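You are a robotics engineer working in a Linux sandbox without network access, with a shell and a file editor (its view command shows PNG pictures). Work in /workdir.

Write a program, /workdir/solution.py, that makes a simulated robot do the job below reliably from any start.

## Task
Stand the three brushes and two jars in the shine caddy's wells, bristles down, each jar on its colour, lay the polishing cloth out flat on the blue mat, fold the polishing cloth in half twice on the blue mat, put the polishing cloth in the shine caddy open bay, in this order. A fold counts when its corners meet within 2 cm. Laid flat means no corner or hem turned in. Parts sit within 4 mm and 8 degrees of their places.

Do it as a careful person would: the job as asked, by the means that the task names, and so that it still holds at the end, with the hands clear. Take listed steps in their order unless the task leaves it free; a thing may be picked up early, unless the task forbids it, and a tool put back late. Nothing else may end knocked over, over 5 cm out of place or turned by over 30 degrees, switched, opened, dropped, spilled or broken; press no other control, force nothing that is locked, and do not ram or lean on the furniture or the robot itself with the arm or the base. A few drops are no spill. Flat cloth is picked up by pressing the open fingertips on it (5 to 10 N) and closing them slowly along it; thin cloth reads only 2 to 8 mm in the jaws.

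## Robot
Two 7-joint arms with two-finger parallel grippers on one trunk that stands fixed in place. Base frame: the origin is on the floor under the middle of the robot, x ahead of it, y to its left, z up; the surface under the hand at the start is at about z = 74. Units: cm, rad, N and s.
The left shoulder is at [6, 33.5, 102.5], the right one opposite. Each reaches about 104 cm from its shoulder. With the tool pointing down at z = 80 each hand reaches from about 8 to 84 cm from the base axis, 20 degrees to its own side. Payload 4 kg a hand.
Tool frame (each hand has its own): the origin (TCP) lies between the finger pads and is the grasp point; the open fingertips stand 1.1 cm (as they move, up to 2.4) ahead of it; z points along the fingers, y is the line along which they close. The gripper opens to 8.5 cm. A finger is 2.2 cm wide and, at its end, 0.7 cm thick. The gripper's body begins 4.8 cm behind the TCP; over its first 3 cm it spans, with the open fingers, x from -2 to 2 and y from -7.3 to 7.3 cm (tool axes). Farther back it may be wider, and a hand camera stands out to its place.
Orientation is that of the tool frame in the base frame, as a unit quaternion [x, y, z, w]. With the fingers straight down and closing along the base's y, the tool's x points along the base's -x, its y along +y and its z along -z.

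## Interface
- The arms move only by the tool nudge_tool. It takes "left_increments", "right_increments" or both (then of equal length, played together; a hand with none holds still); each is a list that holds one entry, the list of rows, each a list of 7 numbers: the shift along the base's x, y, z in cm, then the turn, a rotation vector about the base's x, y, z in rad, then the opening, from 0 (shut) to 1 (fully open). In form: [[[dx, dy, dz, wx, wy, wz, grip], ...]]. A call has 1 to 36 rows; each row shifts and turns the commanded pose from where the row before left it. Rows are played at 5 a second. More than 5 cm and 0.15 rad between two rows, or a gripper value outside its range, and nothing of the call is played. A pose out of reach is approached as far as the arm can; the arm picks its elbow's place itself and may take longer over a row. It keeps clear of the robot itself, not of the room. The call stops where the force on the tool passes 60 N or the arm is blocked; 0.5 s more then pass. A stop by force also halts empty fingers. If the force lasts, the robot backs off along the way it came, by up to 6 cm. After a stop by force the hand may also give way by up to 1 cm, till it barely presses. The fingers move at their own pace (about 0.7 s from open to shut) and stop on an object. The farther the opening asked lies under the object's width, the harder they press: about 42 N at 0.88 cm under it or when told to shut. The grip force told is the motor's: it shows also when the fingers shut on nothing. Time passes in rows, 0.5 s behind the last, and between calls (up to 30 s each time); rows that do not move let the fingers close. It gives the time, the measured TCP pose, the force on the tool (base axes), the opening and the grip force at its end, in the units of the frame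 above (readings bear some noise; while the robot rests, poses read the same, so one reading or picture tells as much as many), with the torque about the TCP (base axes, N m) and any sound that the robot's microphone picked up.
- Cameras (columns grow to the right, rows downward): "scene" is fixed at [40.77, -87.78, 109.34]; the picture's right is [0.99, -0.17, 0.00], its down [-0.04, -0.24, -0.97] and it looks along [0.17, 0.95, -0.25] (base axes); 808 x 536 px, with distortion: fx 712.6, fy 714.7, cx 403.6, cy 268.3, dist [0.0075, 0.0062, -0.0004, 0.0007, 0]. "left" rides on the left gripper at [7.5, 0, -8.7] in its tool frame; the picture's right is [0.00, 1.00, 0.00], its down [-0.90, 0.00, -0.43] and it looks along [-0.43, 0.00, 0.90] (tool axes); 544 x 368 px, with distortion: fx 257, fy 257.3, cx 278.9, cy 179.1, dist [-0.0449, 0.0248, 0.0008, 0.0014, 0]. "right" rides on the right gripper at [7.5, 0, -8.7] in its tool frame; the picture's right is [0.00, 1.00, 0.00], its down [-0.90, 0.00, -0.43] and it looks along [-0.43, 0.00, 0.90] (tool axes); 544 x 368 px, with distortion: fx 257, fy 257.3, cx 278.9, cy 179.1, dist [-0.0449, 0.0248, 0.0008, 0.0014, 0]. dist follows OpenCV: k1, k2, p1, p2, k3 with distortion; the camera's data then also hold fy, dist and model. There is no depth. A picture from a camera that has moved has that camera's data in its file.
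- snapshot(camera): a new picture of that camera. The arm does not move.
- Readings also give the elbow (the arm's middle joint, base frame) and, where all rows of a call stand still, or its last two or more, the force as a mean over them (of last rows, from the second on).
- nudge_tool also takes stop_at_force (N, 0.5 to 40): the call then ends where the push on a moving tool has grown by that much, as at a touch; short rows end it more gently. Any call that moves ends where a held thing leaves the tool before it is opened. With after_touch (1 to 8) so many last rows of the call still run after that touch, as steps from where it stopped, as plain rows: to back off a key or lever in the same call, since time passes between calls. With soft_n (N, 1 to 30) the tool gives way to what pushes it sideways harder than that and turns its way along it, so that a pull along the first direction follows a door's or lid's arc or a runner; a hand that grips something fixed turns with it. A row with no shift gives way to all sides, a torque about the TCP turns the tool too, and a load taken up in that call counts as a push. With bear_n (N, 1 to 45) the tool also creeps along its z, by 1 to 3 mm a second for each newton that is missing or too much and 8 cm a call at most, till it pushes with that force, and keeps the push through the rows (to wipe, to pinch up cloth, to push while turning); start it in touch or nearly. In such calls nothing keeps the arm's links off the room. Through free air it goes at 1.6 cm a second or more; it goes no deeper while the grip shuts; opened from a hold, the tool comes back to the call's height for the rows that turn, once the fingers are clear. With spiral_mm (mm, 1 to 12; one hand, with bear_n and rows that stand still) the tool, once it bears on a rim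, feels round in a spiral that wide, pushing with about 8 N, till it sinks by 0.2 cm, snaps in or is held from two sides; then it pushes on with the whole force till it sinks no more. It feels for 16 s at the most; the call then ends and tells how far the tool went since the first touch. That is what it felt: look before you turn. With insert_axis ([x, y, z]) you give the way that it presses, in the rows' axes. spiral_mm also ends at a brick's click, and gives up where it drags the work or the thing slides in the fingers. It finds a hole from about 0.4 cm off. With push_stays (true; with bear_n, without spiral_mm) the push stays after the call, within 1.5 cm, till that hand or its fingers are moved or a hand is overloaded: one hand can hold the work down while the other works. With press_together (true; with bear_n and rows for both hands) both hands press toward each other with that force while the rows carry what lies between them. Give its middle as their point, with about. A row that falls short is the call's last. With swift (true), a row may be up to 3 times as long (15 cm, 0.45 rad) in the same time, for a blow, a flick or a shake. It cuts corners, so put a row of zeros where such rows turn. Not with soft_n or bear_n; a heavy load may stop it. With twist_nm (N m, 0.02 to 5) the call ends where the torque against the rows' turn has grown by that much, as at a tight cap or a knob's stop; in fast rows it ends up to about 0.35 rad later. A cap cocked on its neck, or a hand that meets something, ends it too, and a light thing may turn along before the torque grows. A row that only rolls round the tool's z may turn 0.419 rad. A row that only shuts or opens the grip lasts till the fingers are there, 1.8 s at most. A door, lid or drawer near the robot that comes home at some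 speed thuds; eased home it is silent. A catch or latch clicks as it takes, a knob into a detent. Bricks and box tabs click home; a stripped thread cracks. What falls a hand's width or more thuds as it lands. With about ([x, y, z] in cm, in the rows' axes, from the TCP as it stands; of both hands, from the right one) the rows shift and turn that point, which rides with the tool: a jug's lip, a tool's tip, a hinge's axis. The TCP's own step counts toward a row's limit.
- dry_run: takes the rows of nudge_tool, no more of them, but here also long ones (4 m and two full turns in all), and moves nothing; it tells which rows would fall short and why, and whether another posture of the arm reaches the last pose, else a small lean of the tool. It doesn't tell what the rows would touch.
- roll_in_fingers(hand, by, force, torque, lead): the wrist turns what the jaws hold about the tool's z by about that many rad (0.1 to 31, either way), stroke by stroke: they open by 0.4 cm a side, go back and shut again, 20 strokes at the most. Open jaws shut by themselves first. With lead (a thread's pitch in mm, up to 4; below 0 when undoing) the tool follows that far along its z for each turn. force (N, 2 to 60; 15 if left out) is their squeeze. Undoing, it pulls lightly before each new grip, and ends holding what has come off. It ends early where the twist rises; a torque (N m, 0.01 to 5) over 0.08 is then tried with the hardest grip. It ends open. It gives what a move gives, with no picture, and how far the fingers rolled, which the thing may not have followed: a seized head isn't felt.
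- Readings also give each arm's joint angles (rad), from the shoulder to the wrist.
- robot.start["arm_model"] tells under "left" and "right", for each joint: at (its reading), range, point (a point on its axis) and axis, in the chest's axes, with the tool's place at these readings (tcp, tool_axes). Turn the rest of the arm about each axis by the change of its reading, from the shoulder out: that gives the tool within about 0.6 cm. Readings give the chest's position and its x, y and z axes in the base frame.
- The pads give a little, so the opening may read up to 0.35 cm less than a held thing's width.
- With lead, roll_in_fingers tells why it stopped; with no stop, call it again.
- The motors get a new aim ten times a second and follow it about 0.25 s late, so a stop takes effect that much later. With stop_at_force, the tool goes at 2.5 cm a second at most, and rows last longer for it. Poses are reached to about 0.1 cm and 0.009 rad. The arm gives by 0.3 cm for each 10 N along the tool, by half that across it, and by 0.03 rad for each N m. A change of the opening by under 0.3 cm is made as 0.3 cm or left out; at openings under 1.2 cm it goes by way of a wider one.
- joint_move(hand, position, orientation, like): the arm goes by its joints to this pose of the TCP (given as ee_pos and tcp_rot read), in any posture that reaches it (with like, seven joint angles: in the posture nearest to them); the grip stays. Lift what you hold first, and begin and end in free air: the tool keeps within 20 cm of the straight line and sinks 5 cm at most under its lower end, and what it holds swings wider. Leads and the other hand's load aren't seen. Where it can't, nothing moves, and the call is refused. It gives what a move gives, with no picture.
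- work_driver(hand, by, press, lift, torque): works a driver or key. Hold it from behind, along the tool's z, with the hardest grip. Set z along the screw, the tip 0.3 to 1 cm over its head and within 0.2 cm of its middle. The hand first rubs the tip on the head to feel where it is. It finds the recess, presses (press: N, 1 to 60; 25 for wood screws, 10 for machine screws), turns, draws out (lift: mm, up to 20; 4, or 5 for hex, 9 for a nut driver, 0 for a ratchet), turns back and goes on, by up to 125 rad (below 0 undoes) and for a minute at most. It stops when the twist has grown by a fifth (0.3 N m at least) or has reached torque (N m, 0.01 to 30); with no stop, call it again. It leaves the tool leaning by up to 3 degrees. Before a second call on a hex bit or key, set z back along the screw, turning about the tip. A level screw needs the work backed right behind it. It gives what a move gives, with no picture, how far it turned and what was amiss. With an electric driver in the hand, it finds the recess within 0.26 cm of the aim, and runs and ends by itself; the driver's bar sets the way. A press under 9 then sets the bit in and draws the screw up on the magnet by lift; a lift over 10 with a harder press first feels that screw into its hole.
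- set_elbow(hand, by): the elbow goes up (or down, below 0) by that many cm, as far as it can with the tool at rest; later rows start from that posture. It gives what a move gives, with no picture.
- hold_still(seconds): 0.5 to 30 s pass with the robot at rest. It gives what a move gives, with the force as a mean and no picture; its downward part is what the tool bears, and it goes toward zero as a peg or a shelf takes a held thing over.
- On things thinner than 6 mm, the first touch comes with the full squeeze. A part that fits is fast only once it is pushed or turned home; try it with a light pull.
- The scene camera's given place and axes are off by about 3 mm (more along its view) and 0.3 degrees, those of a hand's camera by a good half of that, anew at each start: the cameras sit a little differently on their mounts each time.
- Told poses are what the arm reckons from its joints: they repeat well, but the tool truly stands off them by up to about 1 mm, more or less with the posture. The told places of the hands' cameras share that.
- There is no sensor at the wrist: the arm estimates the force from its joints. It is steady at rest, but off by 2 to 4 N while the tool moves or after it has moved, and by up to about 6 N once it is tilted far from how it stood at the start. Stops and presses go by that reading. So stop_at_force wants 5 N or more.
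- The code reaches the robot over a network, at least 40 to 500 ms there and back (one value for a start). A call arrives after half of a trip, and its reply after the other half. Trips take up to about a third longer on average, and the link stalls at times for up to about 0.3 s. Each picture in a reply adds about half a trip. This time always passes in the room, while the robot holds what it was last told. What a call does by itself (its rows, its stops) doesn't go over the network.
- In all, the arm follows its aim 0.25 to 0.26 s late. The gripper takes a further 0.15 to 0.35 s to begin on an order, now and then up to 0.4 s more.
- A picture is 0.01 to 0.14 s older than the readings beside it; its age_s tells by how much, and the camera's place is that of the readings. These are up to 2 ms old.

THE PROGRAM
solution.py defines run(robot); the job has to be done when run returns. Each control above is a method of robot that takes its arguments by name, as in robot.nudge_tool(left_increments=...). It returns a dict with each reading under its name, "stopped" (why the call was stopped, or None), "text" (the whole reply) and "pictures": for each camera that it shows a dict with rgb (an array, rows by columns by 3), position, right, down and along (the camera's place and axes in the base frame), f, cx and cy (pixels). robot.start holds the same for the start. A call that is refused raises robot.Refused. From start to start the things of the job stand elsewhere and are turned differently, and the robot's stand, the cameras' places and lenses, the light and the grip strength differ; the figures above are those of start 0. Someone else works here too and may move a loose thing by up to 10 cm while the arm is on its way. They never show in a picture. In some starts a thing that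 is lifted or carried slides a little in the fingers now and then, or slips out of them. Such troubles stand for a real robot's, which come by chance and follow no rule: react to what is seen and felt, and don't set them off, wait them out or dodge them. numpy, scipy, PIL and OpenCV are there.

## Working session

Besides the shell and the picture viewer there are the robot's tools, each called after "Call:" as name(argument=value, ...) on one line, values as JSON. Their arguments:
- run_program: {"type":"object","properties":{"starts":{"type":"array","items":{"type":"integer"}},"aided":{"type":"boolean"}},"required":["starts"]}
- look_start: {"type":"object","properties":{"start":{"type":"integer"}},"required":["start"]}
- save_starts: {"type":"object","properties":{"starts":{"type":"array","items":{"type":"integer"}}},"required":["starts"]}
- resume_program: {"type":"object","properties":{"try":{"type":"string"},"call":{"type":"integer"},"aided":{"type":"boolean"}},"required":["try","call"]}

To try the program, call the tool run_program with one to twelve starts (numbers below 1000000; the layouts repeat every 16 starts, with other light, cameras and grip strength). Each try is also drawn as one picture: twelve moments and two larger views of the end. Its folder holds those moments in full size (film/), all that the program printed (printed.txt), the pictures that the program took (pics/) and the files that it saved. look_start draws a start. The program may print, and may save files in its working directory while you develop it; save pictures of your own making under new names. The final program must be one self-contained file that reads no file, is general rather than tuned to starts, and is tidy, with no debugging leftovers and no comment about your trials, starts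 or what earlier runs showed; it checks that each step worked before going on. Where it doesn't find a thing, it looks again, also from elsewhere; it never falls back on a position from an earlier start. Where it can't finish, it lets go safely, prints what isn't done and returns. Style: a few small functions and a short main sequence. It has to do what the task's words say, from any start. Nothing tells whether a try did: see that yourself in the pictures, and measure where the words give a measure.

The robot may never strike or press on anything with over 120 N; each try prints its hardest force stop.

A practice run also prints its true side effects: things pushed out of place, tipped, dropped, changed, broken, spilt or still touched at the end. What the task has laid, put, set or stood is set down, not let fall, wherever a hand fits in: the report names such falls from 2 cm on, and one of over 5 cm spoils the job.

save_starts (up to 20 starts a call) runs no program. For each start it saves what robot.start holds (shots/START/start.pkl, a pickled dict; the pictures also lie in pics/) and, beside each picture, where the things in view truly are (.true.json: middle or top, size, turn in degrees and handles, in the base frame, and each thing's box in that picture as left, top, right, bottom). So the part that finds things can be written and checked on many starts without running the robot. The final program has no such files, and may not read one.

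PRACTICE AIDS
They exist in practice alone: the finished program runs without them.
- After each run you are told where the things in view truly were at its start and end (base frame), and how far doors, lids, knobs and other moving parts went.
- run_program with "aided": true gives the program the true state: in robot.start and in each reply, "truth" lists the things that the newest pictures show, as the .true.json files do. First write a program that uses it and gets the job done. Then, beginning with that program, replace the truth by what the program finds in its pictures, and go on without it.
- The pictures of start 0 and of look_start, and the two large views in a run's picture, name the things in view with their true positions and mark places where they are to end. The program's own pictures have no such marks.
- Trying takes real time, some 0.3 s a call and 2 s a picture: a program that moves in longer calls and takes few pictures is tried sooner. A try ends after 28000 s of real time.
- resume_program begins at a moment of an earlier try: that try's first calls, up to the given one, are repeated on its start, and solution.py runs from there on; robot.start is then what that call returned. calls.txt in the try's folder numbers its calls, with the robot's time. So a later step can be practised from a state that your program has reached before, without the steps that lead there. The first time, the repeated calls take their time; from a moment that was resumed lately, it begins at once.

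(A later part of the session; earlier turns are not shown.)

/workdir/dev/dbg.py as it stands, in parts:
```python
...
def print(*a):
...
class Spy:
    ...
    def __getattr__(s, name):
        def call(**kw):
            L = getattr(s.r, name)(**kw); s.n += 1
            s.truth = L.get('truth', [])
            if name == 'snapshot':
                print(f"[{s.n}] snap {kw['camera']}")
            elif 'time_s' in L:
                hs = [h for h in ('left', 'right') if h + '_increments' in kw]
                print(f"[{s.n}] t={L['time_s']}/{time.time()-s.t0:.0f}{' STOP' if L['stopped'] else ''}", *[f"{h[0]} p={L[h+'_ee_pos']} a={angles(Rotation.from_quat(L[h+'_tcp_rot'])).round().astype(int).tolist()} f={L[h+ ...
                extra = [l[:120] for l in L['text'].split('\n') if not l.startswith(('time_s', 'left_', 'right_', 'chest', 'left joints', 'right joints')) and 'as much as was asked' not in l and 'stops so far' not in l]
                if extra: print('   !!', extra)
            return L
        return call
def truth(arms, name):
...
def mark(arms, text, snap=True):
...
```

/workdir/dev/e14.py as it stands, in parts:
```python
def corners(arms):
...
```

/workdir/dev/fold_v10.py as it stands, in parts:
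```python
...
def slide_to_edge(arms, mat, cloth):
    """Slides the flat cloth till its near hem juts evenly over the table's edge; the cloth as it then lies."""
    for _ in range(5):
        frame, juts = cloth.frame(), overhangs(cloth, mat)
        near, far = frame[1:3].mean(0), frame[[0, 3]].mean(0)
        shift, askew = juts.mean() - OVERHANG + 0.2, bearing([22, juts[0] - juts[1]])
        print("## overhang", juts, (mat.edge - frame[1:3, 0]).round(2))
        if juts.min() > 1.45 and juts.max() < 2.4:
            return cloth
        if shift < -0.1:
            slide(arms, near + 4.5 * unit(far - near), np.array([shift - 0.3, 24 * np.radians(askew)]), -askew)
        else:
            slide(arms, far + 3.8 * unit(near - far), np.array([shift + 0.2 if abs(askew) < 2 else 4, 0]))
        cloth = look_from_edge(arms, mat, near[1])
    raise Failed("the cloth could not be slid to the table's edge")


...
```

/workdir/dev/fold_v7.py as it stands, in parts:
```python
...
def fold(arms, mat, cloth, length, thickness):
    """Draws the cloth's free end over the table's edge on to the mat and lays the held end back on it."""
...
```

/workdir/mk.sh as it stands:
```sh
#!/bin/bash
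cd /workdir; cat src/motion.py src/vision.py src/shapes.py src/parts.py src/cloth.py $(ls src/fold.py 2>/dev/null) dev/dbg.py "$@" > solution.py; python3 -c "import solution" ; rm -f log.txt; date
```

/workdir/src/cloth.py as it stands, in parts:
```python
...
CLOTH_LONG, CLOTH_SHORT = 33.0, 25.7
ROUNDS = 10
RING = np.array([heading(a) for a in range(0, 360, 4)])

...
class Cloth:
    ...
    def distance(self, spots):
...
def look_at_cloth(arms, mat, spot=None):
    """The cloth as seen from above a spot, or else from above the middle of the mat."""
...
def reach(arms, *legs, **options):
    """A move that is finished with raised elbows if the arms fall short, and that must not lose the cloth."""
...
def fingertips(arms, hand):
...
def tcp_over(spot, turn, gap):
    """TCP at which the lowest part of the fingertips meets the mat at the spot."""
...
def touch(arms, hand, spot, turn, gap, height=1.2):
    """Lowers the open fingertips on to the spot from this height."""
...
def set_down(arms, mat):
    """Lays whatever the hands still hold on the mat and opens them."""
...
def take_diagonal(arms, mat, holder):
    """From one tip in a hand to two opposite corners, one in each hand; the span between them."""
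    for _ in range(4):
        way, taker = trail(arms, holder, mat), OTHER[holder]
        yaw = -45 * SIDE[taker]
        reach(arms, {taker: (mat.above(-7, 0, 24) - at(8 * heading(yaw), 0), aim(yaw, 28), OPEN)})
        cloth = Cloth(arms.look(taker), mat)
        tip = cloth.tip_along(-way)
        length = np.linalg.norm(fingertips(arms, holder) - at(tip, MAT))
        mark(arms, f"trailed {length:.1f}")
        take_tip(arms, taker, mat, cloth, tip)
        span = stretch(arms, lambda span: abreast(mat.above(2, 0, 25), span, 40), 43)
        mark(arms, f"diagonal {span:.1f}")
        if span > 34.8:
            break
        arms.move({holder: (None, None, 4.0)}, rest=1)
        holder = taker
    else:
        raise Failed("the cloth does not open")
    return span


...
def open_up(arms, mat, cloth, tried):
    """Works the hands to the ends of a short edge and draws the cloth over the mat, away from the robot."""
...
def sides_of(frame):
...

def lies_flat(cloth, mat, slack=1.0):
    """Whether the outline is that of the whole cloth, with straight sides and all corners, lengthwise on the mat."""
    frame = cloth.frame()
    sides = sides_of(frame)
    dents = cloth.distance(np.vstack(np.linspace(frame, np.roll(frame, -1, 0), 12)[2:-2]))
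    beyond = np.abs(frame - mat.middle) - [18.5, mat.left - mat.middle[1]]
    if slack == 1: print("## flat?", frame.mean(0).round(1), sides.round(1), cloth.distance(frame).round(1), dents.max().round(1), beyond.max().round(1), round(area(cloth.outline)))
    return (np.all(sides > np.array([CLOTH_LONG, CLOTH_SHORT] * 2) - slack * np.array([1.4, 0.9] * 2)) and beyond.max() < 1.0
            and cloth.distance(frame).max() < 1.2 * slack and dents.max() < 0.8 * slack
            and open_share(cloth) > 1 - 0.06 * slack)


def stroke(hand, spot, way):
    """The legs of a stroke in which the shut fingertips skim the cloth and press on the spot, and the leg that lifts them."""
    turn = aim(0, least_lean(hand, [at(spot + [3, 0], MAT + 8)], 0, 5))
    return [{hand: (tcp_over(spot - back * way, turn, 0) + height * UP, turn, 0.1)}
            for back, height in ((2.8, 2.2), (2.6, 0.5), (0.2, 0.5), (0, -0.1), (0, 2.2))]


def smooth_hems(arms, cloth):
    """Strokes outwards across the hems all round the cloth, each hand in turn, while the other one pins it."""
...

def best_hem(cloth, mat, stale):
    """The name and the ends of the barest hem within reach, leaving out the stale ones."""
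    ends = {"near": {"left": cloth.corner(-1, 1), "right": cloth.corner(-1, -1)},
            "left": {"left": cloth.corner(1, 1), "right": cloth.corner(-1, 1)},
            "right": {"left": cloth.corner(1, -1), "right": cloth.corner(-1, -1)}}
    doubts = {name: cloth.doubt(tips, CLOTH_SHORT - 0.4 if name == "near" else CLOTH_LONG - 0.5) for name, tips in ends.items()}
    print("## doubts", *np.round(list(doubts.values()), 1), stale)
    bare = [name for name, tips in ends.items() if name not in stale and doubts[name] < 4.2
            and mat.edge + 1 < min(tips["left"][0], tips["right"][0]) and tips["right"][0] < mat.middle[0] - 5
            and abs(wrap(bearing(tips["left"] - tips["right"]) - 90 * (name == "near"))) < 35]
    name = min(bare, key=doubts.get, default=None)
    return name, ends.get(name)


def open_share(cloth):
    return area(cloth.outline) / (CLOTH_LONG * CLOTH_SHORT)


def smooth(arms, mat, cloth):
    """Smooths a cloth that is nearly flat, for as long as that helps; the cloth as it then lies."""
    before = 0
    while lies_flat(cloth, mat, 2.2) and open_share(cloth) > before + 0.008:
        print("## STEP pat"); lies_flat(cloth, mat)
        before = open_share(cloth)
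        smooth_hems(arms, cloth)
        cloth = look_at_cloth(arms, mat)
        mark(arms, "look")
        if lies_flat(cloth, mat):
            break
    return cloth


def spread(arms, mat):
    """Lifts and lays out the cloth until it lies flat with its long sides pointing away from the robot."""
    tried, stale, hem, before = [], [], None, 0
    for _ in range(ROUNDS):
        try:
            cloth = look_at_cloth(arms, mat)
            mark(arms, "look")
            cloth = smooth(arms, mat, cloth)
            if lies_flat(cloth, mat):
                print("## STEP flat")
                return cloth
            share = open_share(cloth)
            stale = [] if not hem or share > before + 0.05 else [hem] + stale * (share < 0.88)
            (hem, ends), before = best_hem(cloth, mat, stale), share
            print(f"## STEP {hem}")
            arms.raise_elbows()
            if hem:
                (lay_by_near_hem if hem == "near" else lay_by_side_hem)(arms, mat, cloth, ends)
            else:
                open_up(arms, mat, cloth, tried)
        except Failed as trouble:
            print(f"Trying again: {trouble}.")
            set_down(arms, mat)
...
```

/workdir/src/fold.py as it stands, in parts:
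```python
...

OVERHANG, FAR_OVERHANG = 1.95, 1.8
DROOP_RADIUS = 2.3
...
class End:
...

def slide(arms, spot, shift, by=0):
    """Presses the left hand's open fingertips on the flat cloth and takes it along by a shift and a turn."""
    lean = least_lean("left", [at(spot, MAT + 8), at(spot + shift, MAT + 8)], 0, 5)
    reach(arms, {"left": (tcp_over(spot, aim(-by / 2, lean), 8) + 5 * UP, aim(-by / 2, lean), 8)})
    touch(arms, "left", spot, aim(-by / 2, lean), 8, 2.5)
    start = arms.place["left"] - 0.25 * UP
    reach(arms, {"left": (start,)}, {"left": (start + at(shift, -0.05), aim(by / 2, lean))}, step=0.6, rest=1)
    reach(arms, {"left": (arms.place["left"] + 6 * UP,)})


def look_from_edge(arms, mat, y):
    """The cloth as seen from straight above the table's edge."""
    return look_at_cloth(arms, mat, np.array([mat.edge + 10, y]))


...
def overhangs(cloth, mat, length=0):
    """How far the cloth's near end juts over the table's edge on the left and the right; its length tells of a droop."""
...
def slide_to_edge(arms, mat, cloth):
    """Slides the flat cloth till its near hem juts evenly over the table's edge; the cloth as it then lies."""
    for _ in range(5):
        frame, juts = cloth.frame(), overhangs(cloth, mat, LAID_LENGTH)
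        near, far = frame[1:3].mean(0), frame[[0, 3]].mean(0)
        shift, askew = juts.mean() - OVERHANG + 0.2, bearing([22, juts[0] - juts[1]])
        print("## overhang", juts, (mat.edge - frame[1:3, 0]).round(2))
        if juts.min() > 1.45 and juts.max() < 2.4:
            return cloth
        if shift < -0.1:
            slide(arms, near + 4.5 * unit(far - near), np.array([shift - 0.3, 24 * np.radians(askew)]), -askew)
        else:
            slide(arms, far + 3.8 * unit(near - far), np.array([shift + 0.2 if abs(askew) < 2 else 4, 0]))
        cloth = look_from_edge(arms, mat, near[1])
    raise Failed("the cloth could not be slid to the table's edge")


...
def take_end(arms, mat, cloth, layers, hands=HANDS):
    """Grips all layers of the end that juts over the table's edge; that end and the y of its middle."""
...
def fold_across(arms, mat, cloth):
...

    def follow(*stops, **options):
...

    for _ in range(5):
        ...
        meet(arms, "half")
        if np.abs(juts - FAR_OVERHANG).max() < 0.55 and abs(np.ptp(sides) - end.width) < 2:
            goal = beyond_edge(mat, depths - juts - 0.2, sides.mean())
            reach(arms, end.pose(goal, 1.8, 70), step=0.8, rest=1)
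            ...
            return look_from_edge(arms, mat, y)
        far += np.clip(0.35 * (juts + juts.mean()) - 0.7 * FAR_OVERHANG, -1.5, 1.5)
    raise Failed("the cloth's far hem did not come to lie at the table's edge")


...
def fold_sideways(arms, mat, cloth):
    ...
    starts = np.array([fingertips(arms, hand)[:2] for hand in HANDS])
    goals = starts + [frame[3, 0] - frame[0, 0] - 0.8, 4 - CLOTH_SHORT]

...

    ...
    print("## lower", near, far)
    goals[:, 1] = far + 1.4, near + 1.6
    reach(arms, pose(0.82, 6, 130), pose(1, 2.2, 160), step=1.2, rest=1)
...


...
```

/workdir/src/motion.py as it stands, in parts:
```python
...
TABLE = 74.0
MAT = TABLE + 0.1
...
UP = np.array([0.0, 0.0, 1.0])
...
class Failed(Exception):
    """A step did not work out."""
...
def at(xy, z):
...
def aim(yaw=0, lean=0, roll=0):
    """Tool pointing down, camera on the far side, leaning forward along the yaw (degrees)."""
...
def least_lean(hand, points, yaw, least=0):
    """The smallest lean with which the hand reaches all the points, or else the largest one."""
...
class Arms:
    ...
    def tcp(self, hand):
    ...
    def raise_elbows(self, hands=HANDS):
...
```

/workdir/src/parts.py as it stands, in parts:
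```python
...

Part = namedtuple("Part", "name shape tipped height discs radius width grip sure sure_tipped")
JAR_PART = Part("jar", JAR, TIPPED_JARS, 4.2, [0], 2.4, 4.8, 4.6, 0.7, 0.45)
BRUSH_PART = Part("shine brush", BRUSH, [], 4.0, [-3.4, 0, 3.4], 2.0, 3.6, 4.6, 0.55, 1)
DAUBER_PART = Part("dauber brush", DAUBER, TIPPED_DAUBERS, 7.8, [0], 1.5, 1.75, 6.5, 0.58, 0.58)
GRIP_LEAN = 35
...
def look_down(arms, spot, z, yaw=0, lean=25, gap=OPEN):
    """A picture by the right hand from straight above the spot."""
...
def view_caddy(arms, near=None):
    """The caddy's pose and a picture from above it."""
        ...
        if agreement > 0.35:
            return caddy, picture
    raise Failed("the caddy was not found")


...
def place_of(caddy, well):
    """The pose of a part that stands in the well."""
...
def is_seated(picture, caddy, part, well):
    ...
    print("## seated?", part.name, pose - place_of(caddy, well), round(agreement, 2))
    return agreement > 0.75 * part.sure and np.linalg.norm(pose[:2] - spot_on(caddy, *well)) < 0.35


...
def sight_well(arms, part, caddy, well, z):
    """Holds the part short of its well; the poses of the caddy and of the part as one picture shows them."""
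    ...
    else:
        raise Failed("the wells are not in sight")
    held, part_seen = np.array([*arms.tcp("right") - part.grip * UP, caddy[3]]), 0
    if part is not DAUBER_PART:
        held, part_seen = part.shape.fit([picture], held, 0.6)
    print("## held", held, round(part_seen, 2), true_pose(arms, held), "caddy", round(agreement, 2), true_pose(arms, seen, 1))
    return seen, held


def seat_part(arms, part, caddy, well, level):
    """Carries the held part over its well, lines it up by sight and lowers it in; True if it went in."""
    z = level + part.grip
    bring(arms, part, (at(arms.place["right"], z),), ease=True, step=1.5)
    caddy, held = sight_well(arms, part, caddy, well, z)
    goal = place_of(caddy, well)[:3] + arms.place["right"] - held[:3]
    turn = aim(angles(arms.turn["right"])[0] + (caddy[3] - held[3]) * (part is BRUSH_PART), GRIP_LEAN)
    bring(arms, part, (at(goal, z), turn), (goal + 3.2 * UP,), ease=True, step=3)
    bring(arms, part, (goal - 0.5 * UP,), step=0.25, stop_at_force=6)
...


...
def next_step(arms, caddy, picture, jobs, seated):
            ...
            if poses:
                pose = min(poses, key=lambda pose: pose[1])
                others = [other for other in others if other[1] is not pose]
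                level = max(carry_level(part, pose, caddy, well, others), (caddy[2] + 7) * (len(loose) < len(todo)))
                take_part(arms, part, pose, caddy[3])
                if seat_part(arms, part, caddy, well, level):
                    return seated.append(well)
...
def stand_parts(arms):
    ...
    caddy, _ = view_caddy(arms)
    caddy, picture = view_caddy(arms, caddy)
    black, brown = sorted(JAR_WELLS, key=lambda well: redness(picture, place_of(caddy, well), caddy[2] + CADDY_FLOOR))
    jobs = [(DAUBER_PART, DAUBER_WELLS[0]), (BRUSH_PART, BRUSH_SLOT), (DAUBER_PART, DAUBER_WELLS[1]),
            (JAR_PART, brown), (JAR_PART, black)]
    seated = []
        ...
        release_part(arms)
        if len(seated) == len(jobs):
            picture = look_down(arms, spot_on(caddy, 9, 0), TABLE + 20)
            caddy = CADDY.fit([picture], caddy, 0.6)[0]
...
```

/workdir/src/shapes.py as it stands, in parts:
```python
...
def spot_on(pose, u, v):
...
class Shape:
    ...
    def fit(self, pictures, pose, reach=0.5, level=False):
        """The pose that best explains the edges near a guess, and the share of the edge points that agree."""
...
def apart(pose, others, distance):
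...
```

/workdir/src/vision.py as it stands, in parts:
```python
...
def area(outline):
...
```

```bash
cd /workdir && python3 - <<'E'
def sub(f,a,b):
    s=open(f).read(); assert s.count(a)==1,(f,a,s.count(a)); open(f,'w').write(s.replace(a,b))
P='src/parts.py'
sub(P,'grip sure sure_tipped")','grip sure sure_tipped sure_seated")')
sub(P,'4.6, 0.7, 0.45)','4.6, 0.7, 0.45, 0.7)')
sub(P,'4.6, 0.55, 1)','4.6, 0.55, 1, 0.63)')
sub(P,'6.5, 0.58, 0.58)','6.5, 0.58, 0.58, 0.44)')
sub(P,'return agreement > 0.75 * part.sure and np.linalg.norm(pose[:2] - spot_on(caddy, *well)) < 0.35','return agreement > part.sure_seated and np.linalg.norm(pose[:2] - spot_on(caddy, *well)) < 0.45')
sub(P,'''    held, part_seen = np.array([*arms.tcp("right") - part.grip * UP, caddy[3]]), 0
    if part is not DAUBER_PART:
        held, part_seen = part.shape.fit([picture], held, 0.6)
    print("## held", held, round(part_seen, 2), ''','''    held = np.array([*arms.tcp("right") - part.grip * UP, caddy[3]])
    if part is not DAUBER_PART:
        held = part.shape.fit([picture], held, 0.6)[0]
    print("## held", held, round(arms.tcp("right")[2] - held[2] - part.grip, 2), ''')
sub(P,'''    caddy, held = sight_well(arms, part, caddy, well, z)
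''','''    caddy, held = sight_well(arms, part, caddy, well, z)
    if z - held[2] > part.grip + 1.5:
        return False
''')
sub(P,'''"""Carries the held part over its well, lines it up by sight and lowers it in; True if it went in."""''','''"""Lines the held part up with its well and lowers it in; False if it sags in the fingers or does not go in."""''')
sub(P,'''                pose = min(poses, key=lambda pose: pose[1])
''','''                cocked = [pose for pose in poses if not apart(pose, [place_of(caddy, well)], 1.5)]
                pose = min(cocked or poses, key=lambda pose: pose[1])
''')
sub(P,"if seat_part(arms, part, caddy, well, level):","if not cocked and seat_part(arms, part, caddy, well, level):")
sub(P,'''        if len(seated) == len(jobs):
            picture = look_down(arms, spot_on(caddy, 9, 0), TABLE + 20)''','''        caddy, picture = view_caddy(arms, caddy)
        seated[-1:] = [well for part, well in jobs if well in seated[-1:] and is_seated(picture, caddy, part, well)]
        if len(seated) == len(jobs):
            picture = look_down(arms, spot_on(caddy, 9, 0), TABLE + 20)''')
sub(P,'''                return caddy
        caddy, picture = view_caddy(arms, caddy)
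''','''                return caddy
''')
C='src/cloth.py'
sub(C,'''        length = np.linalg.norm(fingertips(arms, holder) - at(tip, MAT))
        mark(arms, f"trailed {length:.1f}")
''','''        mark(arms, f"trailed {np.linalg.norm(fingertips(arms, holder) - at(tip, MAT)):.1f}")
''')
s=open(C).read()
a=s.index("def lies_flat("); b=s.index("def stroke(")
s=s[:a]+'''def open_share(cloth):
    return area(cloth.outline) / (CLOTH_LONG * CLOTH_SHORT)


def lies_flat(cloth, slack=1.0):
    """Whether the outline is that of the whole cloth, lengthwise, with straight sides and all corners."""
    frame = cloth.frame()
    short = ([CLOTH_LONG, CLOTH_SHORT] - sides_of(frame).reshape(2, 2)) / [1.25, 0.8]
    dents = cloth.distance(np.vstack(np.linspace(frame, np.roll(frame, -1, 0), 12)[2:-2]))
    if slack == 1: print("## flat?", frame.mean(0).round(1), sides_of(frame).round(1), cloth.distance(frame).round(1), dents.max().round(1), round(area(cloth.outline)))
    return (short.mean(0).max() < slack and short.max() < 1.35 * slack and cloth.distance(frame).max() < 1.3 * slack
            and dents.max() < 0.8 * slack and open_share(cloth) > 1 - 0.06 * slack)


def lies_on(cloth, mat):
    return np.all(np.abs(cloth.frame() - mat.middle) < [19.5, mat.left + 1 - mat.middle[1]])


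def slide(arms, spot, shift, by=0):
    """Presses the left hand's open fingertips on the flat cloth and takes it along by a shift and a turn."""
    lean = least_lean("left", [at(spot, MAT + 8), at(spot + shift, MAT + 8)], 0, 5)
    reach(arms, {"left": (tcp_over(spot, aim(-by / 2, lean), 8) + 5 * UP, aim(-by / 2, lean), 8)})
    touch(arms, "left", spot, aim(-by / 2, lean), 8, 2.5)
    start = arms.place["left"] - 0.25 * UP
    reach(arms, {"left": (start,)}, {"left": (start + at(shift, -0.05), aim(by / 2, lean))}, step=0.6, rest=1)
    reach(arms, {"left": (arms.place["left"] + 6 * UP,)})


def look_and_centre(arms, mat):
    """The cloth as seen from above, after drawing it to the middle if it lies nearly flat but juts off the mat."""
    cloth = look_at_cloth(arms, mat)
    mark(arms, "look")
    if lies_flat(cloth, ROUGHLY) and not lies_on(cloth, mat):
        print("## STEP centre"); lies_flat(cloth)
        shift = mat.middle - cloth.frame().mean(0)
        slide(arms, mat.middle - shift + shift / np.abs(shift / [12, 6.5]).max(), shift)
        cloth = look_at_cloth(arms, mat)
        mark(arms, "look")
    return cloth


'''+s[b:]
a=s.index("def open_share(cloth):",s.index("def best_hem"))
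s=s[:a]+'''def smooth(arms, mat):
    """Looks at the cloth and, if it is nearly flat, smooths it for as long as that helps; the cloth as it then lies."""
    cloth, before = look_and_centre(arms, mat), 0
    while lies_flat(cloth, ROUGHLY) and open_share(cloth) > before + 0.008:
        print("## STEP pat"); lies_flat(cloth)
        before = open_share(cloth)
        smooth_hems(arms, cloth)
        cloth = look_and_centre(arms, mat)
        if lies_flat(cloth):
            break
    return cloth


def spread(arms, mat):
    """Lifts and lays out the cloth until it lies flat with its long sides pointing away from the robot."""
    tried, stale, hem, before = [], [], None, 0
    for _ in range(ROUNDS):
        try:
            cloth = smooth(arms, mat)
            if lies_flat(cloth) and lies_on(cloth, mat):
                print("## STEP flat")
                return cloth
            share = open_share(cloth)
            stale = [] if not hem or share > before + 0.05 else [hem] + stale * (share < 0.88)
            (hem, ends), before = best_hem(cloth, mat, stale), share
            print(f"## STEP {hem}")
            arms.raise_elbows()
            if hem:
                (lay_by_near_hem if hem == "near" else lay_by_side_hem)(arms, mat, cloth, ends)
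            else:
                open_up(arms, mat, cloth, tried)
        except Failed as trouble:
            print(f"Trying again: {trouble}.")
            set_down(arms, mat)
    raise Failed("the cloth could not be laid flat")
'''
s=s.replace("ROUNDS = 10\n","ROUNDS = 16\nROUGHLY = 2.2\n")
open(C,'w').write(s)
F='src/fold.py'
s=open(F).read()
a=s.index("def slide(arms"); b=s.index("def look_from_edge"); open(F,'w').write(s[:a]+s[b:])
sub(F,"OVERHANG, FAR_OVERHANG = 1.95, 1.8","OVERHANG = 1.95")
sub(F,'''    for _ in range(5):
        follow((2.5''','''    for tolerance in np.arange(0.5, 0.8, 0.04):
        follow((2.5''')
sub(F,"if np.abs(juts - FAR_OVERHANG).max() < 0.55 and","if np.abs(juts - OVERHANG - 0.05).max() < tolerance and")
sub(F,"depths - juts - 0.2, sides.mean())","depths - juts - [0.2, 0.55], sides.mean())")
sub(F,"far += np.clip(0.35 * (juts + juts.mean()) - 0.7 * FAR_OVERHANG, -1.5, 1.5)","far += np.clip(0.5 * (juts.mean() - OVERHANG) + 0.7 * (juts - juts.mean()), -1.5, 1.5)")
sub(F,'''    frame = cloth.frame()
    take_end(arms, mat, cloth, 2, ("right",))''','''    frame, juts = cloth.frame(), overhangs(cloth, mat)
    take_end(arms, mat, cloth, 2, ("right",))''')
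sub(F,"goals = starts + [frame[3, 0] - frame[0, 0] - 0.8, 4 - CLOTH_SHORT]","goals = starts + [0.7 * (juts[0] - juts[1]), 4 - CLOTH_SHORT]")
sub(F,"goals[:, 1] = far + 1.4, near + 1.6","goals[:, 1] = far + 1.8, near + 1.2")
E
cat > dev/w2.py <<'E'

_run = run
class Cut(BaseException): pass
def run(robot):
    spy = Spy(robot); spy.cap = 1400
    try: _run(spy)
    except Cut: print('## CUT')
E
python3 - <<'E'
s=open('/workdir/dev/dbg.py').read()
s=s.replace("            return L\n","                if L['time_s'] > s.__dict__.get('cap', 1e9): raise Cut()\n            return L\n")
open('/workdir/dev/dbg.py','w').write(s)
E
grep -n "lies_flat(" src/*.py | cut -c1-110; python3 final.py; ./mk.sh dev/w2.py
```

```text
src/cloth.py:429:def lies_flat(cloth, slack=1.0):
src/cloth.py:457:    if lies_flat(cloth, ROUGHLY) and not lies_on(cloth, mat):
src/cloth.py:458:        print("## STEP centre"); lies_flat(cloth)
src/cloth.py:504:    while lies_flat(cloth, ROUGHLY) and open_share(cloth) > before + 0.008:
src/cloth.py:505:        print("## STEP pat"); lies_flat(cloth)
src/cloth.py:509:        if lies_flat(cloth):
src/cloth.py:520:            if lies_flat(cloth) and lies_on(cloth, mat):
1465 lines
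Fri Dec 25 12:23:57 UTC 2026
```

```bash
cd /workdir; ls; wc -l src/*.py; cat mk.sh; cat dev/w2.py
```

```text
crop.py
dev
final.py
lg.sh
mk.sh
mont.py
pics
pl.sh
r.sh
runs
shots
show.py
sl.sh
solution.py
src
start0
v
  535 src/cloth.py
  312 src/fold.py
  200 src/motion.py
  265 src/parts.py
  147 src/shapes.py
   66 src/vision.py
 1525 total
#!/bin/bash
cd /workdir; cat src/motion.py src/vision.py src/shapes.py src/parts.py src/cloth.py $(ls src/fold.py 2>/dev/null) dev/dbg.py "$@" > solution.py; python3 -c "import solution" ; rm -f log.txt; date

_run = run
class Cut(BaseException): pass
def run(robot):
    spy = Spy(robot); spy.cap = 1400
    try: _run(spy)
    except Cut: print('## CUT')
```

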